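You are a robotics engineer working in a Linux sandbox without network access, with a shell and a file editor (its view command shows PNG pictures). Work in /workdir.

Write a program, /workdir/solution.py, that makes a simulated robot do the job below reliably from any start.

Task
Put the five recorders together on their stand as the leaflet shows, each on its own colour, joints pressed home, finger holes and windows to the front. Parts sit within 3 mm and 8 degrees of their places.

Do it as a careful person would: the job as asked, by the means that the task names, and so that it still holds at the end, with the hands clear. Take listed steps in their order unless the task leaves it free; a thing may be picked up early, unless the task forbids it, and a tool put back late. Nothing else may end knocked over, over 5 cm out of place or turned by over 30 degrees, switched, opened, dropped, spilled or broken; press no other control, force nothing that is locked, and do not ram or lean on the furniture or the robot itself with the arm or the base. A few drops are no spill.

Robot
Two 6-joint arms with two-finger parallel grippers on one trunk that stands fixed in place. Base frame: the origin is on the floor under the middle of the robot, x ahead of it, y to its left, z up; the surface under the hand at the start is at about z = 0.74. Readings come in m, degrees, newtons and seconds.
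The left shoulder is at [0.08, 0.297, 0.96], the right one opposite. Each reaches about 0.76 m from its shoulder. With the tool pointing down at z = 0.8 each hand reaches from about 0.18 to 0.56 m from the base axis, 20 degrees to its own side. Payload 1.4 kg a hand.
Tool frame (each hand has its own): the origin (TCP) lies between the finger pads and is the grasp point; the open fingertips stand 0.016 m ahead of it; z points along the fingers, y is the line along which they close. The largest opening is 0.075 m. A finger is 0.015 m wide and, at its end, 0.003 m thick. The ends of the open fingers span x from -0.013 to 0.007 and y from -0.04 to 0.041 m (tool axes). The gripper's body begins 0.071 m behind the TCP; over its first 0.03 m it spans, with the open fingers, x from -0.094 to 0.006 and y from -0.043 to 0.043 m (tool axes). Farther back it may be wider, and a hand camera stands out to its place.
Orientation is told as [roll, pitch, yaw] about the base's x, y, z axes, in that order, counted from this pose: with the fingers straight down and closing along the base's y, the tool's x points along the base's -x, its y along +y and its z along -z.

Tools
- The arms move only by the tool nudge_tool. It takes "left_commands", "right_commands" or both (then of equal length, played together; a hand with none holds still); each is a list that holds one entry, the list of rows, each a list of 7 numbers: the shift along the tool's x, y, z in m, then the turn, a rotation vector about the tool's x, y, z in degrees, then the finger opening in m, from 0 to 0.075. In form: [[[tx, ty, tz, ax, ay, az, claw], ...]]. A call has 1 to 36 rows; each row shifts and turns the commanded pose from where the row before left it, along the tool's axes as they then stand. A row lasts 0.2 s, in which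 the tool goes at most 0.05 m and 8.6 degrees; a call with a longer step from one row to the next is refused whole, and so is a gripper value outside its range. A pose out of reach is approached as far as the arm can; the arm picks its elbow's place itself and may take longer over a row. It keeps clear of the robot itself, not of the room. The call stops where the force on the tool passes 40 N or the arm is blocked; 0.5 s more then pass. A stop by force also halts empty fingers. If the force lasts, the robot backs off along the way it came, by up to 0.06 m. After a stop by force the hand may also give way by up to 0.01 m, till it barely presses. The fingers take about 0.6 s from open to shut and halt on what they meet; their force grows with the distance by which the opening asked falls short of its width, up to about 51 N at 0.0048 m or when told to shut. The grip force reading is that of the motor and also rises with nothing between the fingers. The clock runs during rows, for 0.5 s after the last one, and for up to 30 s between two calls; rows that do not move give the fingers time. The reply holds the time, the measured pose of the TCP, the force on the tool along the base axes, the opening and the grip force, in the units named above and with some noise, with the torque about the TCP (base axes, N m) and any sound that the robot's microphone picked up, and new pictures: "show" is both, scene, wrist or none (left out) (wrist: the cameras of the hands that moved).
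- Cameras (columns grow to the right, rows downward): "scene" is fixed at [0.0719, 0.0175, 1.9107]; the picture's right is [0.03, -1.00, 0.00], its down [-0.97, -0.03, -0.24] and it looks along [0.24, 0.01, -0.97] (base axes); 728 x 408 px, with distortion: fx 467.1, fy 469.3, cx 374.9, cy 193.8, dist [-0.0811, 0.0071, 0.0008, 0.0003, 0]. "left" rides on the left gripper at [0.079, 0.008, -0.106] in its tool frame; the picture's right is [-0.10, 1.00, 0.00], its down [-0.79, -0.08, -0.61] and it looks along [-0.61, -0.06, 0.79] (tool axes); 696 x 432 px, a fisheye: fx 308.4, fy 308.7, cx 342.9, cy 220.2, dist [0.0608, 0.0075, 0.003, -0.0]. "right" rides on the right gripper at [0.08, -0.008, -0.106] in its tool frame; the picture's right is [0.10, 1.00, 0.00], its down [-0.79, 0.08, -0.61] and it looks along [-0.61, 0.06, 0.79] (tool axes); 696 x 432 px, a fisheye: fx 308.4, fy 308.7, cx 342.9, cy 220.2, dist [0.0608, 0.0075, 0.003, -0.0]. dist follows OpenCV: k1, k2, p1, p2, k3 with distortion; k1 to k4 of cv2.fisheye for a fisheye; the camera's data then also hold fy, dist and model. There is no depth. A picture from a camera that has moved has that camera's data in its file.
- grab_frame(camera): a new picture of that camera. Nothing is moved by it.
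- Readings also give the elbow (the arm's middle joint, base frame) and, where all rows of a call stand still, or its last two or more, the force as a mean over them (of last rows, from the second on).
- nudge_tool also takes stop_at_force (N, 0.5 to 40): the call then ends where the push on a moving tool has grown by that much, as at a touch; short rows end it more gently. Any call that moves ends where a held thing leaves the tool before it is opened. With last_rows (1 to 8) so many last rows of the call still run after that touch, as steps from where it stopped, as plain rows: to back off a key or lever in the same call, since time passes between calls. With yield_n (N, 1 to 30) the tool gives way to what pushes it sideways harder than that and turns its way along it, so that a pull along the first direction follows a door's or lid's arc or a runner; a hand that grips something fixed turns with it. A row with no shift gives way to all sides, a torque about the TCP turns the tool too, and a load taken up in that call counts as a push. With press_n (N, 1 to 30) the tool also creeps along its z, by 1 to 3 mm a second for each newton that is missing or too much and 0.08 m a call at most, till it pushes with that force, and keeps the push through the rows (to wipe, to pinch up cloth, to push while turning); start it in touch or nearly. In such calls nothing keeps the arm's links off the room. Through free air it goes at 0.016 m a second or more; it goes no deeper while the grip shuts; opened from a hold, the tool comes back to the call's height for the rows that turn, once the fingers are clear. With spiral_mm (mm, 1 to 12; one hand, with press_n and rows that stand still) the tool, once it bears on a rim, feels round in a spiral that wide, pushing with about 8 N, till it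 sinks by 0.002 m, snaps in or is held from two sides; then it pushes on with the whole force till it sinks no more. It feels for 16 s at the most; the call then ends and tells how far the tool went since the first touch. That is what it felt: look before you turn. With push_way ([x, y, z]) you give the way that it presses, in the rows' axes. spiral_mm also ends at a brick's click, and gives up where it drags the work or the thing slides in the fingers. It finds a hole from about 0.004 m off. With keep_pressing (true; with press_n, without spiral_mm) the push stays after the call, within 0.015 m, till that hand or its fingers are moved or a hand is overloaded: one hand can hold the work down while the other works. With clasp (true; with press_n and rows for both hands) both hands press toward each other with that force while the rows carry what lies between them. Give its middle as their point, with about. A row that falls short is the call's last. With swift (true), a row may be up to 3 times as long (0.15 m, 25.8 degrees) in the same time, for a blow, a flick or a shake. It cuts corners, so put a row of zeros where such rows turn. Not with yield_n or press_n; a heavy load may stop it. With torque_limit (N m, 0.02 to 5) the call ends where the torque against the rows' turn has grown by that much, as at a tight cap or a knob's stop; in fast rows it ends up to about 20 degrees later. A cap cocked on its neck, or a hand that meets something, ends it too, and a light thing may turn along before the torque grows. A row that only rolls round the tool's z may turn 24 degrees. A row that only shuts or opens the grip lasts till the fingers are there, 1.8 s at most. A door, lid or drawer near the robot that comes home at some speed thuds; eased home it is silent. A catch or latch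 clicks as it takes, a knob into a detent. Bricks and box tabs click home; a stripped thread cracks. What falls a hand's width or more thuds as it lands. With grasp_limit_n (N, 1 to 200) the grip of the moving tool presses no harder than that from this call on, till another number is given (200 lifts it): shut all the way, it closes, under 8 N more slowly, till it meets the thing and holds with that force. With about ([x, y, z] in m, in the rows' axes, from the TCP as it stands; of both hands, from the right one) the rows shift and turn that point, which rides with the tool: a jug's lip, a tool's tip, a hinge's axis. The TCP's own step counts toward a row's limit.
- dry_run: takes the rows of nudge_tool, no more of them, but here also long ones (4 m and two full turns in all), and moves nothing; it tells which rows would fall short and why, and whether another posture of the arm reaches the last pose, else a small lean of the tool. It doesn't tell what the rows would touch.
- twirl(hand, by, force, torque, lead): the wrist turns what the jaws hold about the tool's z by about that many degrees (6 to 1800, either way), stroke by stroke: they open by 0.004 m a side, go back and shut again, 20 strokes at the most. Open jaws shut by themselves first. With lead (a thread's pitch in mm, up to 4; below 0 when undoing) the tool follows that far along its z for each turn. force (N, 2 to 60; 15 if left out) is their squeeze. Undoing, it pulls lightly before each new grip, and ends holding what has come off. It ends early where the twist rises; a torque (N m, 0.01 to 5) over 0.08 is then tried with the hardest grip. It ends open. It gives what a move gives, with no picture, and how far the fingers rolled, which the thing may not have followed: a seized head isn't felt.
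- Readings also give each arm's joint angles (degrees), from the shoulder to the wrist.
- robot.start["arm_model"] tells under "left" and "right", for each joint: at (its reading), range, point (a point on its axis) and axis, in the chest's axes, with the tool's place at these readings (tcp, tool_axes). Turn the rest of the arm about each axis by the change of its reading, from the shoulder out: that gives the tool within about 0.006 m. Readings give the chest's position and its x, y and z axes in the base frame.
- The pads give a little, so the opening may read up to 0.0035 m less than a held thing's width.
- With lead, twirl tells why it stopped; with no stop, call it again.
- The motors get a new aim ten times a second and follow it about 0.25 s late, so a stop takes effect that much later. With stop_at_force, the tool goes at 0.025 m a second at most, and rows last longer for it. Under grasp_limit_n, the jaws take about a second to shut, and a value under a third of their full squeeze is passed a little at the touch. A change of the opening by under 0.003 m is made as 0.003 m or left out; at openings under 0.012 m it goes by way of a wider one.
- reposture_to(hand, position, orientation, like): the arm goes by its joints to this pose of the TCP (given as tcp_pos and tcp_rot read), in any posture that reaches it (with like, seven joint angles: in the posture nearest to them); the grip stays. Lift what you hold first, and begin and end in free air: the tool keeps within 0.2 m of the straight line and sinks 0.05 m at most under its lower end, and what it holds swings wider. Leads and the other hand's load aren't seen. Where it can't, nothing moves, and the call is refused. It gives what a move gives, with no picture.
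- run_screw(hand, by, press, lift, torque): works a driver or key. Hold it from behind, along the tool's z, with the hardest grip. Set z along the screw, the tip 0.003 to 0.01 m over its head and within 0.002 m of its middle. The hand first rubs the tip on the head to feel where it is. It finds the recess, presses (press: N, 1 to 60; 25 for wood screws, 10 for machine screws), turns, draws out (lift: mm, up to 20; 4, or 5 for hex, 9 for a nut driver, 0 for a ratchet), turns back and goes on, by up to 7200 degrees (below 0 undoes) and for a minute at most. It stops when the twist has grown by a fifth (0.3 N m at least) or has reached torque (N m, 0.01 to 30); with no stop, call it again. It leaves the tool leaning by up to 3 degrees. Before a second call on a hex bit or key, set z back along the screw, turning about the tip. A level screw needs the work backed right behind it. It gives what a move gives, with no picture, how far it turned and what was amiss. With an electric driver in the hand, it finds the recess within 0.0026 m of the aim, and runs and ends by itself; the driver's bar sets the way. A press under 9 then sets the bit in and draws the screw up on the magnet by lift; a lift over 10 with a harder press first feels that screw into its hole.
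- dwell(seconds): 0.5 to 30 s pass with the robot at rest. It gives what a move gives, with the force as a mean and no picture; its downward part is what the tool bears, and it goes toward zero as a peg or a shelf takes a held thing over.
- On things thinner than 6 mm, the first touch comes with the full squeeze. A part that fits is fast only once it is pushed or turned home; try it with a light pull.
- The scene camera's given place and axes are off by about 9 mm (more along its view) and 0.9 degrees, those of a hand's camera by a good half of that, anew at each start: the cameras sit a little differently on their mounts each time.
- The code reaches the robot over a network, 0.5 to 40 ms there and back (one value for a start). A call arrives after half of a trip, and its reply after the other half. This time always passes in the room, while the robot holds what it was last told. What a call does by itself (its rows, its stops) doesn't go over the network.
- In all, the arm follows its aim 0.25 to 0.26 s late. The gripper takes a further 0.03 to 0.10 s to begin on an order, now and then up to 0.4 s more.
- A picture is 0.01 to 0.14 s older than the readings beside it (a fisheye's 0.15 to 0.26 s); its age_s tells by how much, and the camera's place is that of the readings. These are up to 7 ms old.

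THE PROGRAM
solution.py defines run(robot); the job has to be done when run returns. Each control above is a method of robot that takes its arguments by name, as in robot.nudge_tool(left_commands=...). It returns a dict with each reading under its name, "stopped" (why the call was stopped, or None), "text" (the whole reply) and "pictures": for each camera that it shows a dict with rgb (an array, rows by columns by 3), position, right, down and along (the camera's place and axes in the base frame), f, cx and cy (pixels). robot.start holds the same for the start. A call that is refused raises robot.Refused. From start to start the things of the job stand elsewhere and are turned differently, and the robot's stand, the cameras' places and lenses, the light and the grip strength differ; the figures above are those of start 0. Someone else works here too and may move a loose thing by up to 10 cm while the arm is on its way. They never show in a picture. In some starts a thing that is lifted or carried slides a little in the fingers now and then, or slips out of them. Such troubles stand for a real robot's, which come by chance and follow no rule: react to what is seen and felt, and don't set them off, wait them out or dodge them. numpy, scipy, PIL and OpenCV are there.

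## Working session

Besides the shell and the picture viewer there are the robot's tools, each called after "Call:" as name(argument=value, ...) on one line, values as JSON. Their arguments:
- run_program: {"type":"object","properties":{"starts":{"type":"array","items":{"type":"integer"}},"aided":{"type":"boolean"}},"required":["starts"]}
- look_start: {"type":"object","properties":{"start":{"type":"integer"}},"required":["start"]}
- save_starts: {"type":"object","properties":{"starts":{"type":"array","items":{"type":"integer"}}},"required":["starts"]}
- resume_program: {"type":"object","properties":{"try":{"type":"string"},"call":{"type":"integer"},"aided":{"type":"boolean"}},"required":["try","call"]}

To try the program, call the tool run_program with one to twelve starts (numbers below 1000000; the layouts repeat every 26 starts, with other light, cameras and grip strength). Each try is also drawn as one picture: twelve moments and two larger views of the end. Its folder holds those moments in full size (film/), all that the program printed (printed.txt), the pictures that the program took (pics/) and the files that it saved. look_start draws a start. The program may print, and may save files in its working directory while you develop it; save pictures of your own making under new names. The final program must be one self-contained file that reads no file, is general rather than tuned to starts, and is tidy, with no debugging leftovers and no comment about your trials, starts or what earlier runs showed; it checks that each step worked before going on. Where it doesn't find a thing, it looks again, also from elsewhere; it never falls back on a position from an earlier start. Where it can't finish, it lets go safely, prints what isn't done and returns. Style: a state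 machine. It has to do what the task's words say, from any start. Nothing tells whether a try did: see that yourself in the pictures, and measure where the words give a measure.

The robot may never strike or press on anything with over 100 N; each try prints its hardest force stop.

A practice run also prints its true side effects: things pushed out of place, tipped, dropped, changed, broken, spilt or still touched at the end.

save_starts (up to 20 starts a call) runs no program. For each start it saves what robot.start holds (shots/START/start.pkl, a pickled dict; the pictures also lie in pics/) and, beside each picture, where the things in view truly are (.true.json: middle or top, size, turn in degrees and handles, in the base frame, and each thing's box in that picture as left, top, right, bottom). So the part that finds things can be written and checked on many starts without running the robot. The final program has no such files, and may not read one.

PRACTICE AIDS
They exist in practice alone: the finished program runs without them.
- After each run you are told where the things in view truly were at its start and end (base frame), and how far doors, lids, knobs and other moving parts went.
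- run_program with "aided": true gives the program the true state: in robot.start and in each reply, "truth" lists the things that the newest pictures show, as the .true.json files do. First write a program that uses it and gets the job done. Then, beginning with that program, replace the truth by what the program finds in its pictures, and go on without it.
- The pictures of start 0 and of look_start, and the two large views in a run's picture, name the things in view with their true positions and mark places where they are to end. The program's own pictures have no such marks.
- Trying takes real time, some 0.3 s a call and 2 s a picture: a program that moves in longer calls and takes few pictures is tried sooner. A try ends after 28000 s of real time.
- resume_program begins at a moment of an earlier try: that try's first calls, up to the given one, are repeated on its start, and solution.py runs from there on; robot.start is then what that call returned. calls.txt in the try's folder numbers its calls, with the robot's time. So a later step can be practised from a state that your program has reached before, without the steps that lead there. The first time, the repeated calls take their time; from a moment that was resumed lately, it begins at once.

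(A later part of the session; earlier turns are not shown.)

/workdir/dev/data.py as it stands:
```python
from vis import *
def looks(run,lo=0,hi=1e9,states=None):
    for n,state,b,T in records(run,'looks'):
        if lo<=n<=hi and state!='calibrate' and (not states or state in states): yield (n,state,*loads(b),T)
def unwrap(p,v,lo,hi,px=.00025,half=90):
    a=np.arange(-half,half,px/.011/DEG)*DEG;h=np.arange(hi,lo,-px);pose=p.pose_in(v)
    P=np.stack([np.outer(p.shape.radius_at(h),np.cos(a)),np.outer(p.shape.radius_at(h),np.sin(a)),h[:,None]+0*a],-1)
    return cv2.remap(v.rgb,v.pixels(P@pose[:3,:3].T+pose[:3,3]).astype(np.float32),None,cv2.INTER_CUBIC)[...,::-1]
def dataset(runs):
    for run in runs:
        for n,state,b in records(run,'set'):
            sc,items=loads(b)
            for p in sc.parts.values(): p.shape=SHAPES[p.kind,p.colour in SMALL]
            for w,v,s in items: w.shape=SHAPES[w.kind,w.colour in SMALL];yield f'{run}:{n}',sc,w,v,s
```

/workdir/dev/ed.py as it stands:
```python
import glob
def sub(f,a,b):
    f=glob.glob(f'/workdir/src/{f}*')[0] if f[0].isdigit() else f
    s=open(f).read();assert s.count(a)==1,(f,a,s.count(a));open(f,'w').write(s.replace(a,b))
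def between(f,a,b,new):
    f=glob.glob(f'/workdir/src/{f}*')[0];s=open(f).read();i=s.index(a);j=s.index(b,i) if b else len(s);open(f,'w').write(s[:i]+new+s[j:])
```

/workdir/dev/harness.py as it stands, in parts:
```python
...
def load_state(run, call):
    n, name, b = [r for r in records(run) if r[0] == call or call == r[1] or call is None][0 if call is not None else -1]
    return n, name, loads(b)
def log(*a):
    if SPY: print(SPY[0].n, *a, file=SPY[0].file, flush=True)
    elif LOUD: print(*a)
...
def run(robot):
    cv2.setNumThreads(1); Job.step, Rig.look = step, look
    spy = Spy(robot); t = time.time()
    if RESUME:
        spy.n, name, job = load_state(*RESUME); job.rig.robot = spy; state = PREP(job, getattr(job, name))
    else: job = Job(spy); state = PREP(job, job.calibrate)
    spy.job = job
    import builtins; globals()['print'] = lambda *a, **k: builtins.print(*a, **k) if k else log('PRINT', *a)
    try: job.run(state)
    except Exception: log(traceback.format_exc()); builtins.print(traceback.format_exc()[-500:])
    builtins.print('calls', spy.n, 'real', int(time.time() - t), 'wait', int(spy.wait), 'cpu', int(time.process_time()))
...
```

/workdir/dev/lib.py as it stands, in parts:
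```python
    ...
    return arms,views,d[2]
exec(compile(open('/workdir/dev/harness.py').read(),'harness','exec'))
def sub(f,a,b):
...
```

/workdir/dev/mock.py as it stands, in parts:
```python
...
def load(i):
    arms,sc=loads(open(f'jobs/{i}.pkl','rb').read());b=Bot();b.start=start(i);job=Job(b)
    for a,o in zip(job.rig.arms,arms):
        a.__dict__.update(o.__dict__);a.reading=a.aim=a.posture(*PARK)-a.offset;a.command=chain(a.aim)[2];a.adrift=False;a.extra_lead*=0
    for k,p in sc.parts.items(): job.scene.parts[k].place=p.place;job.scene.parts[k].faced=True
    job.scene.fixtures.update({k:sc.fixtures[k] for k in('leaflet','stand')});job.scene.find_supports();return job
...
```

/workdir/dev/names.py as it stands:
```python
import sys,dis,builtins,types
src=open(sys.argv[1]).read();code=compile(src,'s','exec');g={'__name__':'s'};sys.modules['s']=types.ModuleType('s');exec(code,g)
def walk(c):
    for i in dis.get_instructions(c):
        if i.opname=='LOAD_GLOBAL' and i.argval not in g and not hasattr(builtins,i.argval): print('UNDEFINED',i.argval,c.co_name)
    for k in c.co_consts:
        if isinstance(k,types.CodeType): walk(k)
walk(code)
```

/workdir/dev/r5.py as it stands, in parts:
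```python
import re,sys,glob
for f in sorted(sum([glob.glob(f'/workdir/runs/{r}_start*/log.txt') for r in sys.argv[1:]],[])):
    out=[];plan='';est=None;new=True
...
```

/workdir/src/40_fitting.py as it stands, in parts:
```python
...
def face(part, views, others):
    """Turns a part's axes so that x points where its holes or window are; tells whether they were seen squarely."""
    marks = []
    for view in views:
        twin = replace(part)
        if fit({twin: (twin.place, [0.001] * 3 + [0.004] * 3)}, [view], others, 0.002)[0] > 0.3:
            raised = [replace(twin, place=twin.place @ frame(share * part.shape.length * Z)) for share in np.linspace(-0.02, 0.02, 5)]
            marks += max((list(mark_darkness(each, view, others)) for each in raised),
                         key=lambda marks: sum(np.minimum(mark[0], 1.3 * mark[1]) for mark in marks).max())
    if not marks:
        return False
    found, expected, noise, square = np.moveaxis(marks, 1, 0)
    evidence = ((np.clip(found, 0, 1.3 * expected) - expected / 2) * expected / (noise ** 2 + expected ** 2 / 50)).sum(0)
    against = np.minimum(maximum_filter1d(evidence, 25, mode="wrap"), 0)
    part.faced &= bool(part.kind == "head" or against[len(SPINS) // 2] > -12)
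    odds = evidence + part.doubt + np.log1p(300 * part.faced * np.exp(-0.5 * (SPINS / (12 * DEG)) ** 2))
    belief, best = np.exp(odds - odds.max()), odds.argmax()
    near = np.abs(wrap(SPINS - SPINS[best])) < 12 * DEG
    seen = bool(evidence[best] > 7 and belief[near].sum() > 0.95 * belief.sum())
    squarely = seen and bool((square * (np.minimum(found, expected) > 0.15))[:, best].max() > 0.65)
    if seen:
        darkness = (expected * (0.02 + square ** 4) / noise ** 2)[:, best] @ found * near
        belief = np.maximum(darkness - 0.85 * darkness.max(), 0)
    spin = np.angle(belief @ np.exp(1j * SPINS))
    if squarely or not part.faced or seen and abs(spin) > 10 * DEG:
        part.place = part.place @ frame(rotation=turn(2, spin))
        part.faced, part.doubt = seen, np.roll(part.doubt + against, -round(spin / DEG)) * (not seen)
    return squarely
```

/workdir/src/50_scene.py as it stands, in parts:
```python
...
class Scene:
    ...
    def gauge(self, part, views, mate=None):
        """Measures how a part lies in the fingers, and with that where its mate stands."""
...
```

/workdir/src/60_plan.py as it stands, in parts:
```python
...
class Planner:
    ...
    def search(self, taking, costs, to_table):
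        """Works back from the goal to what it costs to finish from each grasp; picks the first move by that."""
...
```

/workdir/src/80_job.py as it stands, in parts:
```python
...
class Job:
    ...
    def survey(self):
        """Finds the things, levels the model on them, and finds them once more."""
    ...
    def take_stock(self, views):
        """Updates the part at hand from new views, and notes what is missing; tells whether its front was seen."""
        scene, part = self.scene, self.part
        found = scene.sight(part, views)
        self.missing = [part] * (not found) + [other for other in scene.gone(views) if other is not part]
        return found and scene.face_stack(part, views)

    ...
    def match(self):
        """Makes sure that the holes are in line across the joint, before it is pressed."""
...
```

Call:
run_program(starts=[0,1,2,3,6,9], aided=true)

```text
start 0: the program ran to its end; ended at 57 s after 30 calls; force stops 0; side effects: none; picture: runs/026_start0/film.png
truly, at the start (base frame, m): red recorder foot middle [0.559, 0.145, 0.765], turned -79.0 degrees; cream recorder foot middle [0.329, -0.451, 0.773], turned 69.0 degrees; brown recorder foot middle [0.582, -0.168, 0.773], turned 125.0 degrees; blue recorder foot middle [0.235, 0.277, 0.773], turned 35.0 degrees; green recorder foot middle [0.248, -0.316, 0.765], turned -128.0 degrees; red recorder body middle [0.376, -0.283, 0.817], turned -46.0 degrees; red recorder head middle [0.258, 0.206, 0.753], turned 20.0 degrees; cream recorder body middle [0.419, -0.218, 0.835], turned -83.0 degrees; cream recorder head middle [0.46, 0.338, 0.755], turned 111.0 degrees; brown recorder body middle [0.487, -0.329, 0.835], turned -38.0 degrees; brown recorder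 head middle [0.317, 0.098, 0.755], turned 82.0 degrees; blue recorder body middle [0.453, -0.274, 0.835], turned -68.0 degrees; blue recorder head middle [0.504, 0.53, 0.755], turned 74.0 degrees; green recorder body middle [0.411, -0.339, 0.817], turned -30.0 degrees; green recorder head middle [0.309, 0.391, 0.753], turned -79.0 degrees; drying board middle [0.423, -0.292, 0.762], turned -58.0 degrees
truly, at the end (base frame, m): red recorder foot middle [0.559, 0.145, 0.765], turned -79.0 degrees; cream recorder foot middle [0.329, -0.451, 0.773], turned 69.0 degrees; brown recorder foot middle [0.582, -0.168, 0.773], turned 125.0 degrees; blue recorder foot middle [0.235, 0.277, 0.773], turned 35.0 degrees; green recorder foot middle [0.248, -0.316, 0.765], turned -128.0 degrees; red recorder body middle [0.376, -0.283, 0.817], turned -46.0 degrees; red recorder head middle [0.258, 0.206, 0.753], turned 20.0 degrees; cream recorder body middle [0.419, -0.218, 0.835], turned -83.0 degrees; cream recorder head middle [0.46, 0.338, 0.755], turned 111.0 degrees; brown recorder body middle [0.487, -0.329, 0.835], turned -38.0 degrees; brown recorder head middle [0.317, 0.098, 0.755], turned 82.0 degrees; blue recorder body middle [0.453, -0.274, 0.835], turned -68.0 degrees; blue recorder head middle [0.504, 0.53, 0.755], turned 74.0 degrees; green recorder body middle [0.411, -0.339, 0.817], turned -30.0 degrees; green recorder head middle [0.309, 0.391, 0.753], turned -79.0 degrees; drying board middle [0.423, -0.292, 0.762], turned -58.0 degrees
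^^^^^^^^^^^^^^^^^^^^^^^^^^^^^^^^
                 key=lambda marks: sum(np.minimum(mark[0], 1.3 * mark[1]) for mark in marks).max())
                 ^^^^^^^^^^^^^^^^^^^^^^^^^^^^^^^^^^^^^^^^^^^^^^^^^^^^^^^^^^^^^^^^^^^^^^^^^^^^^^^^^^
  File "solution.py", line 944, in <lambda>
    key=lambda marks: sum(np.minimum(mark[0], 1.3 * mark[1]) for mark in marks).max())
                      ^^^^^^^^^^^^^^^^^^^^^^^^^^^^^^^^^^^^^^^^^^^^^^^^^^^^^^^^^^^^^
AttributeError: 'int' object has no attribute 'max'

calls 30 real 103 wait 53 cpu 24

start 1: the program ran to its end; ended at 58 s after 30 calls; force stops 0; side effects: none; picture: runs/026_start1/film.png
truly, at the start (base frame, m): red recorder foot middle [0.356, 0.115, 0.765], turned -21.0 degrees; cream recorder foot middle [0.334, -0.017, 0.773], turned -27.0 degrees; brown recorder foot middle [0.327, -0.278, 0.773], turned -156.0 degrees; blue recorder foot middle [0.661, 0.348, 0.773], turned 21.0 degrees; green recorder foot middle [0.673, -0.341, 0.765], turned 173.0 degrees; red recorder body middle [0.423, -0.27, 0.817], turned -94.0 degrees; red recorder head middle [0.317, 0.224, 0.753], turned 140.0 degrees; cream recorder body middle [0.499, -0.258, 0.835], turned -131.0 degrees; cream recorder head middle [0.318, 0.471, 0.755], turned 107.0 degrees; brown recorder body middle [0.463, -0.383, 0.835], turned -86.0 degrees; brown recorder head middle [0.291, 0.092, 0.755], turned 96.0 degrees; blue recorder body middle [0.481, -0.321, 0.835], turned -116.0 degrees; blue recorder head middle [0.531, 0.262, 0.755], turned -166.0 degrees; green recorder body middle [0.405, -0.333, 0.817], turned -78.0 degrees; green recorder head middle [0.429, 0.39, 0.753], turned -35.0 degrees; drying board middle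 [0.447, -0.311, 0.762], turned -106.0 degrees
truly, at the end (base frame, m): red recorder foot middle [0.356, 0.115, 0.765], turned -21.0 degrees; cream recorder foot middle [0.334, -0.017, 0.773], turned -27.0 degrees; brown recorder foot middle [0.327, -0.278, 0.773], turned -156.0 degrees; blue recorder foot middle [0.661, 0.348, 0.773], turned 21.0 degrees; green recorder foot middle [0.673, -0.341, 0.765], turned 173.0 degrees; red recorder body middle [0.423, -0.27, 0.817], turned -94.0 degrees; red recorder head middle [0.317, 0.224, 0.753], turned 140.0 degrees; cream recorder body middle [0.499, -0.258, 0.835], turned -131.0 degrees; cream recorder head middle [0.318, 0.471, 0.755], turned 107.0 degrees; brown recorder body middle [0.463, -0.383, 0.835], turned -86.0 degrees; brown recorder head middle [0.291, 0.092, 0.755], turned 96.0 degrees; blue recorder body middle [0.481, -0.321, 0.835], turned -116.0 degrees; blue recorder head middle [0.531, 0.262, 0.755], turned -166.0 degrees; green recorder body middle [0.405, -0.333, 0.817], turned -78.0 degrees; green recorder head middle [0.429, 0.39, 0.753], turned -35.0 degrees; drying board middle [0.447, -0.311, 0.762], turned -106.0 degrees
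^^^^^^^^^^^^^^^^^^^^^^^^^^^^^^^^
                 key=lambda marks: sum(np.minimum(mark[0], 1.3 * mark[1]) for mark in marks).max())
                 ^^^^^^^^^^^^^^^^^^^^^^^^^^^^^^^^^^^^^^^^^^^^^^^^^^^^^^^^^^^^^^^^^^^^^^^^^^^^^^^^^^
  File "solution.py", line 944, in <lambda>
    key=lambda marks: sum(np.minimum(mark[0], 1.3 * mark[1]) for mark in marks).max())
                      ^^^^^^^^^^^^^^^^^^^^^^^^^^^^^^^^^^^^^^^^^^^^^^^^^^^^^^^^^^^^^
AttributeError: 'int' object has no attribute 'max'

calls 30 real 112 wait 58 cpu 22

start 2: the program ran to its end; ended at 57 s after 30 calls; force stops 0; side effects: none; picture: runs/026_start2/film.png
truly, at the start (base frame, m): red recorder foot middle [0.378, 0.267, 0.765], turned 65.0 degrees; cream recorder foot middle [0.406, -0.1, 0.773], turned 129.0 degrees; brown recorder foot middle [0.341, -0.223, 0.773], turned -65.0 degrees; blue recorder foot middle [0.421, 0.514, 0.773], turned 52.0 degrees; green recorder foot middle [0.358, -0.328, 0.765], turned 58.0 degrees; red recorder body middle [0.558, -0.319, 0.817], turned -86.0 degrees; red recorder head middle [0.41, 0.374, 0.753], turned 153.0 degrees; cream recorder body middle [0.632, -0.297, 0.835], turned -123.0 degrees; cream recorder head middle [0.509, 0.269, 0.755], turned 145.0 degrees; brown recorder body middle [0.614, -0.425, 0.835], turned -78.0 degrees; brown recorder head middle [0.343, 0.045, 0.755], turned 149.0 degrees; blue recorder body middle [0.623, -0.361, 0.835], turned -108.0 degrees; blue recorder head middle [0.33, 0.251, 0.755], turned 83.0 degrees; green recorder body middle [0.549, -0.384, 0.817], turned -70.0 degrees; green recorder head middle [0.375, 0.148, 0.753], turned -156.0 degrees; recorder stand middle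 [0.5, 0.0, 0.773], turned -90.0 degrees
truly, at the end (base frame, m): red recorder foot middle [0.378, 0.267, 0.765], turned 65.0 degrees; cream recorder foot middle [0.406, -0.1, 0.773], turned 129.0 degrees; brown recorder foot middle [0.341, -0.223, 0.773], turned -65.0 degrees; blue recorder foot middle [0.421, 0.514, 0.773], turned 52.0 degrees; green recorder foot middle [0.358, -0.328, 0.765], turned 58.0 degrees; red recorder body middle [0.558, -0.319, 0.817], turned -86.0 degrees; red recorder head middle [0.41, 0.374, 0.753], turned 153.0 degrees; cream recorder body middle [0.632, -0.297, 0.835], turned -123.0 degrees; cream recorder head middle [0.509, 0.269, 0.755], turned 145.0 degrees; brown recorder body middle [0.614, -0.425, 0.835], turned -78.0 degrees; brown recorder head middle [0.343, 0.045, 0.755], turned 149.0 degrees; blue recorder body middle [0.623, -0.361, 0.835], turned -108.0 degrees; blue recorder head middle [0.33, 0.251, 0.755], turned 83.0 degrees; green recorder body middle [0.549, -0.384, 0.817], turned -70.0 degrees; green recorder head middle [0.375, 0.148, 0.753], turned -156.0 degrees; drying board middle [0.588, -0.356, 0.762], turned -98.0 degrees
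^^^^^^^^^^^^^^^^^^^^^^^^^^^^^^^^
                 key=lambda marks: sum(np.minimum(mark[0], 1.3 * mark[1]) for mark in marks).max())
                 ^^^^^^^^^^^^^^^^^^^^^^^^^^^^^^^^^^^^^^^^^^^^^^^^^^^^^^^^^^^^^^^^^^^^^^^^^^^^^^^^^^
  File "solution.py", line 944, in <lambda>
    key=lambda marks: sum(np.minimum(mark[0], 1.3 * mark[1]) for mark in marks).max())
                      ^^^^^^^^^^^^^^^^^^^^^^^^^^^^^^^^^^^^^^^^^^^^^^^^^^^^^^^^^^^^^
AttributeError: 'int' object has no attribute 'max'

calls 30 real 100 wait 54 cpu 20

start 3: the program ran to its end; ended at 57 s after 30 calls; force stops 0; side effects: none; picture: runs/026_start3/film.png
truly, at the start (base frame, m): red recorder foot middle [0.429, 0.344, 0.765], turned 152.0 degrees; cream recorder foot middle [0.56, -0.092, 0.773], turned -28.0 degrees; brown recorder foot middle [0.336, -0.391, 0.773], turned 23.0 degrees; blue recorder foot middle [0.26, 0.343, 0.773], turned -3.0 degrees; green recorder foot middle [0.321, -0.109, 0.765], turned 147.0 degrees; red recorder body middle [0.419, -0.286, 0.817], turned -68.0 degrees; red recorder head middle [0.326, 0.017, 0.753], turned 146.0 degrees; cream recorder body middle [0.483, -0.243, 0.835], turned -105.0 degrees; cream recorder head middle [0.545, 0.021, 0.755], turned 82.0 degrees; brown recorder body middle [0.505, -0.371, 0.835], turned -60.0 degrees; brown recorder head middle [0.542, 0.235, 0.755], turned 86.0 degrees; blue recorder body middle [0.494, -0.307, 0.835], turned -90.0 degrees; blue recorder head middle [0.373, 0.456, 0.755], turned -58.0 degrees; green recorder body middle [0.431, -0.351, 0.817], turned -52.0 degrees; green recorder head middle [0.29, 0.187, 0.753], turned -128.0 degrees; drying board middle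 [0.459, -0.313, 0.762], turned -80.0 degrees
truly, at the end (base frame, m): red recorder foot middle [0.429, 0.344, 0.765], turned 152.0 degrees; cream recorder foot middle [0.56, -0.092, 0.773], turned -28.0 degrees; brown recorder foot middle [0.336, -0.391, 0.773], turned 23.0 degrees; blue recorder foot middle [0.26, 0.343, 0.773], turned -3.0 degrees; green recorder foot middle [0.321, -0.109, 0.765], turned 147.0 degrees; red recorder body middle [0.419, -0.286, 0.817], turned -68.0 degrees; red recorder head middle [0.326, 0.017, 0.753], turned 146.0 degrees; cream recorder body middle [0.483, -0.243, 0.835], turned -105.0 degrees; cream recorder head middle [0.545, 0.021, 0.755], turned 82.0 degrees; brown recorder body middle [0.505, -0.371, 0.835], turned -60.0 degrees; brown recorder head middle [0.542, 0.235, 0.755], turned 86.0 degrees; blue recorder body middle [0.494, -0.307, 0.835], turned -90.0 degrees; blue recorder head middle [0.373, 0.456, 0.755], turned -58.0 degrees; green recorder body middle [0.431, -0.351, 0.817], turned -52.0 degrees; green recorder head middle [0.29, 0.187, 0.753], turned -128.0 degrees; drying board middle [0.459, -0.313, 0.762], turned -80.0 degrees
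^^^^^^^^^^^^^^^^^^^^^^^^^^^^^^^^
                 key=lambda marks: sum(np.minimum(mark[0], 1.3 * mark[1]) for mark in marks).max())
                 ^^^^^^^^^^^^^^^^^^^^^^^^^^^^^^^^^^^^^^^^^^^^^^^^^^^^^^^^^^^^^^^^^^^^^^^^^^^^^^^^^^
  File "solution.py", line 944, in <lambda>
    key=lambda marks: sum(np.minimum(mark[0], 1.3 * mark[1]) for mark in marks).max())
                      ^^^^^^^^^^^^^^^^^^^^^^^^^^^^^^^^^^^^^^^^^^^^^^^^^^^^^^^^^^^^^
AttributeError: 'int' object has no attribute 'max'

calls 30 real 109 wait 58 cpu 20

start 6: the program ran to its end; ended at 57 s after 30 calls; force stops 0; side effects: none; picture: runs/026_start6/film.png
truly, at the start (base frame, m): red recorder foot middle [0.41, 0.088, 0.765], turned -86.0 degrees; cream recorder foot middle [0.322, 0.054, 0.773], turned 46.0 degrees; brown recorder foot middle [0.356, -0.229, 0.773], turned 27.0 degrees; blue recorder foot middle [0.609, 0.354, 0.773], turned -98.0 degrees; green recorder foot middle [0.372, -0.548, 0.765], turned -140.0 degrees; red recorder body middle [0.489, -0.384, 0.817], turned -59.0 degrees; red recorder head middle [0.382, 0.337, 0.753], turned 77.0 degrees; cream recorder body middle [0.545, -0.331, 0.835], turned -96.0 degrees; cream recorder head middle [0.402, -0.076, 0.755], turned -110.0 degrees; brown recorder body middle [0.587, -0.454, 0.835], turned -51.0 degrees; brown recorder head middle [0.586, 0.204, 0.755], turned 168.0 degrees; blue recorder body middle [0.566, -0.393, 0.835], turned -81.0 degrees; blue recorder head middle [0.506, 0.482, 0.755], turned -137.0 degrees; green recorder body middle [0.511, -0.447, 0.817], turned -43.0 degrees; green recorder head middle [0.752, 0.359, 0.753], turned 150.0 degrees; recorder stand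 middle [0.5, -0.05, 0.773], turned -90.0 degrees
truly, at the end (base frame, m): red recorder foot middle [0.41, 0.088, 0.765], turned -86.0 degrees; cream recorder foot middle [0.322, 0.054, 0.773], turned 46.0 degrees; brown recorder foot middle [0.356, -0.229, 0.773], turned 27.0 degrees; blue recorder foot middle [0.609, 0.354, 0.773], turned -98.0 degrees; green recorder foot middle [0.372, -0.548, 0.765], turned -140.0 degrees; red recorder body middle [0.489, -0.384, 0.817], turned -59.0 degrees; red recorder head middle [0.382, 0.337, 0.753], turned 77.0 degrees; cream recorder body middle [0.545, -0.331, 0.835], turned -96.0 degrees; cream recorder head middle [0.402, -0.076, 0.755], turned -110.0 degrees; brown recorder body middle [0.587, -0.454, 0.835], turned -51.0 degrees; brown recorder head middle [0.586, 0.204, 0.755], turned 168.0 degrees; blue recorder body middle [0.566, -0.393, 0.835], turned -81.0 degrees; blue recorder head middle [0.506, 0.482, 0.755], turned -137.0 degrees; green recorder body middle [0.511, -0.447, 0.817], turned -43.0 degrees; green recorder head middle [0.752, 0.359, 0.753], turned 150.0 degrees; drying board middle [0.533, -0.404, 0.762], turned -71.0 degrees
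^^^^^^^^^^^^^^^^^^^^^^^^^^^^^^^^
                 key=lambda marks: sum(np.minimum(mark[0], 1.3 * mark[1]) for mark in marks).max())
                 ^^^^^^^^^^^^^^^^^^^^^^^^^^^^^^^^^^^^^^^^^^^^^^^^^^^^^^^^^^^^^^^^^^^^^^^^^^^^^^^^^^
  File "solution.py", line 944, in <lambda>
    key=lambda marks: sum(np.minimum(mark[0], 1.3 * mark[1]) for mark in marks).max())
                      ^^^^^^^^^^^^^^^^^^^^^^^^^^^^^^^^^^^^^^^^^^^^^^^^^^^^^^^^^^^^^
AttributeError: 'int' object has no attribute 'max'

calls 30 real 103 wait 54 cpu 22

start 9: the program ran to its end; ended at 57 s after 30 calls; force stops 0; side effects: none; picture: runs/026_start9/film.png
truly, at the start (base frame, m): red recorder foot middle [0.49, 0.451, 0.765], turned 74.0 degrees; cream recorder foot middle [0.244, -0.066, 0.773], turned -14.0 degrees; brown recorder foot middle [0.254, -0.127, 0.773], turned -110.0 degrees; blue recorder foot middle [0.53, 0.219, 0.773], turned 161.0 degrees; green recorder foot middle [0.336, -0.48, 0.765], turned 70.0 degrees; red recorder body middle [0.323, -0.296, 0.817], turned -88.0 degrees; red recorder head middle [0.383, 0.457, 0.753], turned 66.0 degrees; cream recorder body middle [0.397, -0.277, 0.835], turned -125.0 degrees; cream recorder head middle [0.461, 0.346, 0.755], turned 102.0 degrees; brown recorder body middle [0.375, -0.405, 0.835], turned -80.0 degrees; brown recorder head middle [0.528, 0.08, 0.755], turned 142.0 degrees; blue recorder body middle [0.386, -0.341, 0.835], turned -110.0 degrees; blue recorder head middle [0.213, 0.276, 0.755], turned -82.0 degrees; green recorder body middle [0.311, -0.361, 0.817], turned -72.0 degrees; green recorder head middle [0.284, 0.06, 0.753], turned 106.0 degrees; drying board middle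 [0.352, -0.335, 0.762], turned -100.0 degrees
truly, at the end (base frame, m): red recorder foot middle [0.49, 0.451, 0.765], turned 74.0 degrees; cream recorder foot middle [0.244, -0.066, 0.773], turned -14.0 degrees; brown recorder foot middle [0.254, -0.127, 0.773], turned -110.0 degrees; blue recorder foot middle [0.53, 0.219, 0.773], turned 161.0 degrees; green recorder foot middle [0.336, -0.48, 0.765], turned 70.0 degrees; red recorder body middle [0.323, -0.296, 0.817], turned -88.0 degrees; red recorder head middle [0.383, 0.457, 0.753], turned 66.0 degrees; cream recorder body middle [0.397, -0.277, 0.835], turned -125.0 degrees; cream recorder head middle [0.461, 0.346, 0.755], turned 102.0 degrees; brown recorder body middle [0.375, -0.405, 0.835], turned -80.0 degrees; brown recorder head middle [0.528, 0.08, 0.755], turned 142.0 degrees; blue recorder body middle [0.386, -0.341, 0.835], turned -110.0 degrees; blue recorder head middle [0.213, 0.276, 0.755], turned -82.0 degrees; green recorder body middle [0.311, -0.361, 0.817], turned -72.0 degrees; green recorder head middle [0.284, 0.06, 0.753], turned 106.0 degrees; drying board middle [0.352, -0.335, 0.762], turned -100.0 degrees
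^^^^^^^^^^^^^^^^^^^^^^^^^^^^^^^^
                 key=lambda marks: sum(np.minimum(mark[0], 1.3 * mark[1]) for mark in marks).max())
                 ^^^^^^^^^^^^^^^^^^^^^^^^^^^^^^^^^^^^^^^^^^^^^^^^^^^^^^^^^^^^^^^^^^^^^^^^^^^^^^^^^^
  File "solution.py", line 944, in <lambda>
    key=lambda marks: sum(np.minimum(mark[0], 1.3 * mark[1]) for mark in marks).max())
                      ^^^^^^^^^^^^^^^^^^^^^^^^^^^^^^^^^^^^^^^^^^^^^^^^^^^^^^^^^^^^^
AttributeError: 'int' object has no attribute 'max'

calls 30 real 100 wait 56 cpu 20
```

```bash
cd /workdir/dev && python - <<'E'
from ed import *
sub('40','''    marks = []
    for view in views:
        twin = replace(part)
''','''    marks = []
    for view in views if len(part.shape.marks) else ():
        twin = replace(part)
''')
sub('/workdir/dev/harness.py','traceback.format_exc()[-500:]','traceback.format_exc()[-150:]')
E
cat > smoke.py <<'E'
from data import *
n,name,job=load_state('026_start3','survey');job.survey();print('survey missing',[str(p) for p in job.missing],'unfaced',[str(p) for p in job.scene.pieces if not p.faced])
for n,state,job,views,T in looks('025_start5',30,140):
    p=job.part
    if p.holder: job.scene.gauge(p,views,job.move.target.mate if len(views)>1 else None)
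    else: job.take_stock(views)
print('smoke ok')
E
cat mk.sh; python smoke.py
```

```text
# usage: mk.sh 'extra python line(s)'
cd /workdir; cat src/[0-9]*.py dev/harness.py > solution.py; printf '%s\n' "$@" >> solution.py; python dev/names.py solution.py
survey missing [] unfaced ['green body', 'red foot', 'brown foot', 'blue foot', 'green foot']
smoke ok
```

```bash
cd /workdir && sh dev/mk.sh "STOP=lambda job,s: job.effort[job.part]>14" && cat > dev/sm.py <<'E'
# summary of runs: sm.py RUNNO [starts]  -> calls per part, hitches, final truth errors
import re,sys,glob,pickle,numpy as np
Zs={'foot':(.797,.789),'body':(.896,.866),'head':(1.019,.961)}
for d in sorted(glob.glob(f'/workdir/runs/{sys.argv[1]}_start*'),key=lambda d:int(d.split('start')[1])):
    if sys.argv[2:] and d.split('start')[1] not in sys.argv[2:]: continue
    seq=[];notes=[];last=None
    for l in open(d+'/log.txt'):
        m=re.match(r'(\d+) ([A-Z_]+) (\w+) (foot|body|head)',l)
        if m and m[2] in('APPROACH','LOCATE'):
            k=m[3][:2]+m[4][0]
            if k!=last: seq.append(f'{k}{m[1]}');last=k
            if m[2]=='LOCATE': notes.append(f'{m[1]} LOCATE {k}')
        if 'PRINT' in l or 'REFUSED' in l or 'Error' in l or re.search("heard', '(?!snap')",l): notes.append(re.sub(r'PRINT |  reply ','',l.strip())[:105])
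    print('==',d.split('/')[-1],l.split()[:2],' '.join(seq));print(*['   '+n for n in notes[:22]],sep='\n')
    f=open(d+'/calls.pkl','rb');T={}
    while True:
        try: T=pickle.load(f)[3]
        except Exception: break
    if T: print('   end',' | '.join(c[:2]+' '+','.join((lambda t:'?' if not t else f"{(t['yaw']+270)%360-180:.0f}" if abs(t['centre'][2]-Zs[k][c in('red','green')])<.0025 else 'X')(T.get(f'{c} {k}')) for k in Zs) for c in('red','cream','brown','blue','green')))
E
```

```text
(no output)
```

Call:
run_program(starts=[0,1,2,3,6,9], aided=true)

```text
start 0: the program ran to its end; ended at 1381 s after 602 calls; force stops 0; side effects: none; picture: runs/027_start0/film.png
truly, at the start (base frame, m): red recorder foot middle [0.559, 0.145, 0.765], turned -79.0 degrees; cream recorder foot middle [0.329, -0.451, 0.773], turned 69.0 degrees; brown recorder foot middle [0.582, -0.168, 0.773], turned 125.0 degrees; blue recorder foot middle [0.235, 0.277, 0.773], turned 35.0 degrees; green recorder foot middle [0.248, -0.316, 0.765], turned -128.0 degrees; red recorder body middle [0.376, -0.283, 0.817], turned -46.0 degrees; red recorder head middle [0.258, 0.206, 0.753], turned 20.0 degrees; cream recorder body middle [0.419, -0.218, 0.835], turned -83.0 degrees; cream recorder head middle [0.46, 0.338, 0.755], turned 111.0 degrees; brown recorder body middle [0.487, -0.329, 0.835], turned -38.0 degrees; brown recorder head middle [0.317, 0.098, 0.755], turned 82.0 degrees; blue recorder body middle [0.453, -0.274, 0.835], turned -68.0 degrees; blue recorder head middle [0.504, 0.53, 0.755], turned 74.0 degrees; green recorder body middle [0.411, -0.339, 0.817], turned -30.0 degrees; green recorder head middle [0.309, 0.391, 0.753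], turned -79.0 degrees; drying board middle [0.423, -0.292, 0.762], turned -58.0 degrees
truly, at the end (base frame, m): red recorder foot middle [0.45, 0.197, 0.789], turned -90.0 degrees; cream recorder foot middle [0.45, 0.124, 0.797], turned -89.0 degrees; brown recorder foot middle [0.451, 0.05, 0.797], turned -90.0 degrees; blue recorder foot middle [0.451, -0.024, 0.797], turned -91.0 degrees; green recorder foot middle [0.45, -0.098, 0.789], turned -89.0 degrees; red recorder body middle [0.45, 0.197, 0.866], turned -89.0 degrees; red recorder head middle [0.45, 0.197, 0.961], turned -92.0 degrees; cream recorder body middle [0.45, 0.124, 0.896], turned -91.0 degrees; cream recorder head middle [0.45, 0.124, 1.019], turned -93.0 degrees; brown recorder body middle [0.451, 0.05, 0.896], turned -91.0 degrees; brown recorder head middle [0.451, 0.05, 1.019], turned -93.0 degrees; blue recorder body middle [0.451, -0.024, 0.896], turned -92.0 degrees; blue recorder head middle [0.45, -0.024, 1.019], turned -91.0 degrees; green recorder body middle [0.45, -0.098, 0.866], turned -90.0 degrees; green recorder head middle [0.45, -0.098, 0.96], turned -91.0 degrees; drying board middle [0.423, -0.292, 0.762], turned -58.0 degrees
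calls 602 real 2000 wait 1892 cpu 67

start 1: the program ran to its end; ended at 1672 s after 732 calls; force stops 0; side effects: none; picture: runs/027_start1/film.png
truly, at the start (base frame, m): red recorder foot middle [0.356, 0.115, 0.765], turned -21.0 degrees; cream recorder foot middle [0.334, -0.017, 0.773], turned -27.0 degrees; brown recorder foot middle [0.327, -0.278, 0.773], turned -156.0 degrees; blue recorder foot middle [0.661, 0.348, 0.773], turned 21.0 degrees; green recorder foot middle [0.673, -0.341, 0.765], turned 173.0 degrees; red recorder body middle [0.423, -0.27, 0.817], turned -94.0 degrees; red recorder head middle [0.317, 0.224, 0.753], turned 140.0 degrees; cream recorder body middle [0.499, -0.258, 0.835], turned -131.0 degrees; cream recorder head middle [0.318, 0.471, 0.755], turned 107.0 degrees; brown recorder body middle [0.463, -0.383, 0.835], turned -86.0 degrees; brown recorder head middle [0.291, 0.092, 0.755], turned 96.0 degrees; blue recorder body middle [0.481, -0.321, 0.835], turned -116.0 degrees; blue recorder head middle [0.531, 0.262, 0.755], turned -166.0 degrees; green recorder body middle [0.405, -0.333, 0.817], turned -78.0 degrees; green recorder head middle [0.429, 0.39, 0.753], turned -35.0 degrees; drying board middle [0.447, -0.311, 0.762], turned -106.0 degrees
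truly, at the end (base frame, m): red recorder foot middle [0.451, 0.147, 0.789], turned -83.0 degrees; cream recorder foot middle [0.45, 0.074, 0.797], turned -94.0 degrees; brown recorder foot middle [0.45, 0.0, 0.797], turned -90.0 degrees; blue recorder foot middle [0.45, -0.074, 0.797], turned -94.0 degrees; green recorder foot middle [0.45, -0.148, 0.789], turned -89.0 degrees; red recorder body middle [0.451, 0.147, 0.866], turned -85.0 degrees; red recorder head middle [0.451, 0.147, 0.96], turned -97.0 degrees; cream recorder body middle [0.45, 0.074, 0.896], turned -93.0 degrees; cream recorder head middle [0.45, 0.074, 1.019], turned -86.0 degrees; brown recorder body middle [0.45, 0.0, 0.896], turned -91.0 degrees; brown recorder head middle [0.45, 0.0, 1.019], turned -93.0 degrees; blue recorder body middle [0.45, -0.074, 0.896], turned -90.0 degrees; blue recorder head middle [0.45, -0.074, 1.019], turned -91.0 degrees; green recorder body middle [0.45, -0.148, 0.866], turned -90.0 degrees; green recorder head middle [0.45, -0.148, 0.961], turned -90.0 degrees; drying board middle [0.447, -0.311, 0.762], turned -106.0 degrees
calls 732 real 2402 wait 2283 cpu 86

start 2: the program ran to its end; ended at 1712 s after 784 calls; force stops 0; side effects: none; picture: runs/027_start2/film.png
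truly, at the start (base frame, m): red recorder foot middle [0.378, 0.267, 0.765], turned 65.0 degrees; cream recorder foot middle [0.406, -0.1, 0.773], turned 129.0 degrees; brown recorder foot middle [0.341, -0.223, 0.773], turned -65.0 degrees; blue recorder foot middle [0.421, 0.514, 0.773], turned 52.0 degrees; green recorder foot middle [0.358, -0.328, 0.765], turned 58.0 degrees; red recorder body middle [0.558, -0.319, 0.817], turned -86.0 degrees; red recorder head middle [0.41, 0.374, 0.753], turned 153.0 degrees; cream recorder body middle [0.632, -0.297, 0.835], turned -123.0 degrees; cream recorder head middle [0.509, 0.269, 0.755], turned 145.0 degrees; brown recorder body middle [0.614, -0.425, 0.835], turned -78.0 degrees; brown recorder head middle [0.343, 0.045, 0.755], turned 149.0 degrees; blue recorder body middle [0.623, -0.361, 0.835], turned -108.0 degrees; blue recorder head middle [0.33, 0.251, 0.755], turned 83.0 degrees; green recorder body middle [0.549, -0.384, 0.817], turned -70.0 degrees; green recorder head middle [0.375, 0.148, 0.753], turned -156.0 degrees; recorder stand middle [0.5, 0.0, 0.773], turned -90.0 degrees
truly, at the end (base frame, m): red recorder foot middle [0.5, 0.148, 0.789], turned -87.0 degrees; cream recorder foot middle [0.499, 0.073, 0.797], turned -93.0 degrees; brown recorder foot middle [0.499, 0.0, 0.797], turned -86.0 degrees; blue recorder foot middle [0.5, -0.074, 0.797], turned -93.0 degrees; green recorder foot middle [0.5, -0.148, 0.789], turned -90.0 degrees; red recorder body middle [0.5, 0.148, 0.866], turned -87.0 degrees; red recorder head middle [0.5, 0.148, 0.96], turned -82.0 degrees; cream recorder body middle [0.499, 0.073, 0.896], turned -92.0 degrees; cream recorder head middle [0.499,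 0.073, 1.019], turned -88.0 degrees; brown recorder body middle [0.499, 0.0, 0.896], turned -86.0 degrees; brown recorder head middle [0.499, 0.0, 1.019], turned -86.0 degrees; blue recorder body middle [0.5, -0.074, 0.896], turned -94.0 degrees; blue recorder head middle [0.499, -0.074, 1.019], turned -84.0 degrees; green recorder body middle [0.5, -0.148, 0.866], turned -90.0 degrees; green recorder head middle [0.501, -0.148, 0.961], turned -90.0 degrees
calls 784 real 2538 wait 2427 cpu 78

start 3: the program ran to its end; ended at 1645 s after 757 calls; force stops 1, the hardest at 40 N; side effects: none; picture: runs/027_start3/film.png
truly, at the start (base frame, m): red recorder foot middle [0.429, 0.344, 0.765], turned 152.0 degrees; cream recorder foot middle [0.56, -0.092, 0.773], turned -28.0 degrees; brown recorder foot middle [0.336, -0.391, 0.773], turned 23.0 degrees; blue recorder foot middle [0.26, 0.343, 0.773], turned -3.0 degrees; green recorder foot middle [0.321, -0.109, 0.765], turned 147.0 degrees; red recorder body middle [0.419, -0.286, 0.817], turned -68.0 degrees; red recorder head middle [0.326, 0.017, 0.753], turned 146.0 degrees; cream recorder body middle [0.483, -0.243, 0.835], turned -105.0 degrees; cream recorder head middle [0.545, 0.021, 0.755], turned 82.0 degrees; brown recorder body middle [0.505, -0.371, 0.835], turned -60.0 degrees; brown recorder head middle [0.542, 0.235, 0.755], turned 86.0 degrees; blue recorder body middle [0.494, -0.307, 0.835], turned -90.0 degrees; blue recorder head middle [0.373, 0.456, 0.755], turned -58.0 degrees; green recorder body middle [0.431, -0.351, 0.817], turned -52.0 degrees; green recorder head middle [0.29, 0.187, 0.753], turned -128.0 degrees; drying board middle [0.459, -0.313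, 0.762], turned -80.0 degrees
truly, at the end (base frame, m): red recorder foot middle [0.451, 0.148, 0.789], turned -88.0 degrees; cream recorder foot middle [0.449, 0.074, 0.797], turned -88.0 degrees; brown recorder foot middle [0.451, 0.0, 0.797], turned -88.0 degrees; blue recorder foot middle [0.45, -0.074, 0.797], turned -89.0 degrees; green recorder foot middle [0.451, -0.148, 0.789], turned -90.0 degrees; red recorder body middle [0.451, 0.148, 0.866], turned -90.0 degrees; red recorder head middle [0.45, 0.148, 0.961], turned -91.0 degrees; cream recorder body middle [0.449, 0.074, 0.896], turned -88.0 degrees; cream recorder head middle [0.45, 0.075, 1.019], turned -88.0 degrees; brown recorder body middle [0.451, 0.0, 0.896], turned -89.0 degrees; brown recorder head middle [0.506, 0.244, 0.755], turned 176.0 degrees; blue recorder body middle [0.45, -0.074, 0.896], turned -88.0 degrees; blue recorder head middle [0.373, 0.456, 0.755], turned -58.0 degrees; green recorder body middle [0.451, -0.148, 0.866], turned -91.0 degrees; green recorder head middle [0.29, 0.187, 0.753], turned -128.0 degrees; recorder stand middle [0.45, 0.0, 0.773], turned -90.0 degrees
calls 757 real 2272 wait 2158 cpu 84

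start 6: the program ran to its end; ended at 1242 s after 510 calls; force stops 0; side effects: recorder red middle is still touched; picture: runs/027_start6/film.png
truly, at the start (base frame, m): red recorder foot middle [0.41, 0.088, 0.765], turned -86.0 degrees; cream recorder foot middle [0.322, 0.054, 0.773], turned 46.0 degrees; brown recorder foot middle [0.356, -0.229, 0.773], turned 27.0 degrees; blue recorder foot middle [0.609, 0.354, 0.773], turned -98.0 degrees; green recorder foot middle [0.372, -0.548, 0.765], turned -140.0 degrees; red recorder body middle [0.489, -0.384, 0.817], turned -59.0 degrees; red recorder head middle [0.382, 0.337, 0.753], turned 77.0 degrees; cream recorder body middle [0.545, -0.331, 0.835], turned -96.0 degrees; cream recorder head middle [0.402, -0.076, 0.755], turned -110.0 degrees; brown recorder body middle [0.587, -0.454, 0.835], turned -51.0 degrees; brown recorder head middle [0.586, 0.204, 0.755], turned 168.0 degrees; blue recorder body middle [0.566, -0.393, 0.835], turned -81.0 degrees; blue recorder head middle [0.506, 0.482, 0.755], turned -137.0 degrees; green recorder body middle [0.511, -0.447, 0.817], turned -43.0 degrees; green recorder head middle [0.752, 0.359, 0.753], turned 150.0 degrees; recorder stand middle [0.5, -0.05, 0.773], turned -90.0 degrees
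truly, at the end (base frame, m): red recorder foot middle [0.502, 0.098, 0.789], turned -88.0 degrees; cream recorder foot middle [0.5, 0.024, 0.797], turned -89.0 degrees; brown recorder foot middle [0.501, -0.05, 0.797], turned -89.0 degrees; blue recorder foot middle [0.501, -0.124, 0.797], turned -91.0 degrees; green recorder foot middle [0.501, -0.198, 0.789], turned -91.0 degrees; red recorder body middle [0.505, 0.094, 0.894], turned -120.0 degrees; red recorder head middle [0.382, 0.337, 0.753], turned 77.0 degrees; cream recorder body middle [0.545, -0.331, 0.835], turned -96.0 degrees; cream recorder head middle [0.402, -0.076, 0.755], turned -110.0 degrees; brown recorder body middle [0.587, -0.454, 0.835], turned -51.0 degrees; brown recorder head middle [0.3, 0.464, 0.755], turned 137.0 degrees; blue recorder body middle [0.566, -0.393, 0.835], turned -81.0 degrees; blue recorder head middle [0.506, 0.482, 0.755], turned -137.0 degrees; green recorder body middle [0.511, -0.447, 0.817], turned -43.0 degrees; green recorder head middle [0.901, 0.262, 0.753], turned -175.0 degrees; recorder stand middle [0.5, -0.05, 0.773], turned -90.0 degrees
calls 510 real 1330 wait 1218 cpu 71

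start 9: the program ran to its end; ended at 1426 s after 638 calls; force stops 0; side effects: none; picture: runs/027_start9/film.png
truly, at the start (base frame, m): red recorder foot middle [0.49, 0.451, 0.765], turned 74.0 degrees; cream recorder foot middle [0.244, -0.066, 0.773], turned -14.0 degrees; brown recorder foot middle [0.254, -0.127, 0.773], turned -110.0 degrees; blue recorder foot middle [0.53, 0.219, 0.773], turned 161.0 degrees; green recorder foot middle [0.336, -0.48, 0.765], turned 70.0 degrees; red recorder body middle [0.323, -0.296, 0.817], turned -88.0 degrees; red recorder head middle [0.383, 0.457, 0.753], turned 66.0 degrees; cream recorder body middle [0.397, -0.277, 0.835], turned -125.0 degrees; cream recorder head middle [0.461, 0.346, 0.755], turned 102.0 degrees; brown recorder body middle [0.375, -0.405, 0.835], turned -80.0 degrees; brown recorder head middle [0.528, 0.08, 0.755], turned 142.0 degrees; blue recorder body middle [0.386, -0.341, 0.835], turned -110.0 degrees; blue recorder head middle [0.213, 0.276, 0.755], turned -82.0 degrees; green recorder body middle [0.311, -0.361, 0.817], turned -72.0 degrees; green recorder head middle [0.284, 0.06, 0.753], turned 106.0 degrees; drying board middle [0.352, -0.335, 0.762], turned -100.0 degrees
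truly, at the end (base frame, m): red recorder foot middle [0.4, 0.147, 0.789], turned -87.0 degrees; cream recorder foot middle [0.4, 0.074, 0.797], turned -86.0 degrees; brown recorder foot middle [0.399, 0.0, 0.797], turned -89.0 degrees; blue recorder foot middle [0.4, -0.074, 0.797], turned -88.0 degrees; green recorder foot middle [0.4, -0.148, 0.789], turned -90.0 degrees; red recorder body middle [0.4, 0.147, 0.866], turned -87.0 degrees; red recorder head middle [0.4, 0.147, 0.961], turned -93.0 degrees; cream recorder body middle [0.4, 0.074, 0.896], turned -89.0 degrees; cream recorder head middle [0.4, 0.074, 1.019], turned -94.0 degrees; brown recorder body middle [0.399, 0.0, 0.896], turned -89.0 degrees; brown recorder head middle [0.399, 0.0, 1.019], turned -89.0 degrees; blue recorder body middle [0.4, -0.074, 0.896], turned -89.0 degrees; blue recorder head middle [0.4, -0.074, 1.019], turned -94.0 degrees; green recorder body middle [0.4, -0.148, 0.866], turned -87.0 degrees; green recorder head middle [0.4, -0.148, 0.961], turned -91.0 degrees; drying board middle [0.352, -0.335, 0.762], turned -100.0 degrees
calls 638 real 2137 wait 2030 cpu 69
```

```bash
cd /workdir && python dev/sm.py 027
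```

```text
== 027_start0 ['602', 'REPORT'] ref30 crf55 brf92 blf129 grf150 reb178 crb212 brb251 blb280 grb308 reh335 crh396 brh437 blh477 grh534

   end re 0,1,-2 | cr 1,-1,-3 | br 0,-1,-3 | bl -1,-2,-1 | gr 1,0,-1
== 027_start1 ['732', 'REPORT'] ref30 crf92 brf113 blf133 grf165 reb200 crb238 brb269 blb297 grb324 reh357 crh444 brh494 blh551 grh668
   33 LOCATE ref
   377 grasp (red head): the hand doesn't get there
   621 grasp (blue head): right hand out of reach, approached as far as the arm can: row 4 (row 4: the arm w
   end re 7,5,-7 | cr -4,-3,4 | br 0,-1,-3 | bl -4,0,-1 | gr 1,0,0
== 027_start2 ['784', 'REPORT'] ref30 crf81 brf118 blf184 grf222 reb261 crb293 brb324 blb363 grb428 reh459 crh516 brh571 blh643 grh726
   382 insert (blue body): it doesn't slide on
   686 press (blue head): stopped in row 4 (right hand): the arm was blocked; the commanded pose is now the 
   687 release (blue head): out of reach
   709 grasp (blue head): the hand doesn't get there
   end re 3,3,8 | cr -3,-2,2 | br 4,4,4 | bl -3,-4,6 | gr 0,0,0
== 027_start3 ['757', 'APPROACH'] crh30 ref55 crf96 brf123 blf197 grf229 reb267 crb308 brb378 blb426 grb465 reh500 crh632 brh705
   45 LOCATE crh
   137 align (brown foot): stopped in row 3 (right hand): the force on the tool passed its limit at 40 N (th
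   161 grasp (brown foot): the hand doesn't get there
   169 grasp (brown foot): the hand doesn't get there
   202 grasp (blue foot): the hand doesn't get there
   414 grasp (brown body): the hand doesn't get there
   584 align (red head): it doesn't come into line
   638 grasp (cream head): the hand doesn't get there
   653 grasp (cream head): the hand doesn't get there
   710 grasp (brown head): the hand doesn't get there
   718 grasp (brown head): the hand doesn't get there
   728 grasp (brown head): the hand doesn't get there
   736 grasp (brown head): the hand doesn't get there
   744 grasp (brown head): the hand doesn't get there
   752 grasp (brown head): the hand doesn't get there
   end re 2,0,-1 | cr 2,2,2 | br 2,1,X | bl 1,2,X | gr 0,-1,X
== 027_start6 ['510', 'TRANSPORT'] brh30 grh44 ref52 crf115 brf145 blf174 grf195 grh267 reb344
   49 grasp (green head): the hand doesn't get there
   54 LOCATE ref
   220 LOCATE grf
   276 lift (green head): it isn't seen in the fingers as it should be
   277 [('stopped', 'stopped in row 14 (left hand): the held thing left the tool; the commanded pose is now 
   278 transport (green head): stopped in row 14 (left hand): the held thing left the tool; the commanded po
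   280 LOCATE grh
   349 grasp (red body): the hand doesn't get there
   357 grasp (red body): the hand doesn't get there
   382 align (red body): right hand out of reach, approached as far as the arm can: row 1 (row 1: the arm is
   417 insert (red body): it doesn't slide on
   435 insert (red body): it doesn't slide on
   470 insert (red body): it doesn't slide on
   509 insert (red body): it doesn't slide on
   end re 2,X,X | cr 1,X,X | br 1,X,X | bl -1,X,X | gr -1,X,X
== 027_start9 ['638', 'REPORT'] brh30 ref44 crf81 brf102 blf134 grf158 reb195 crb230 brb261 blb295 grb323 reh353 crh420 brh465 blh507 grh575

   end re 3,3,-3 | cr 4,1,-4 | br 1,1,1 | bl 2,1,-4 | gr 0,3,-1
```

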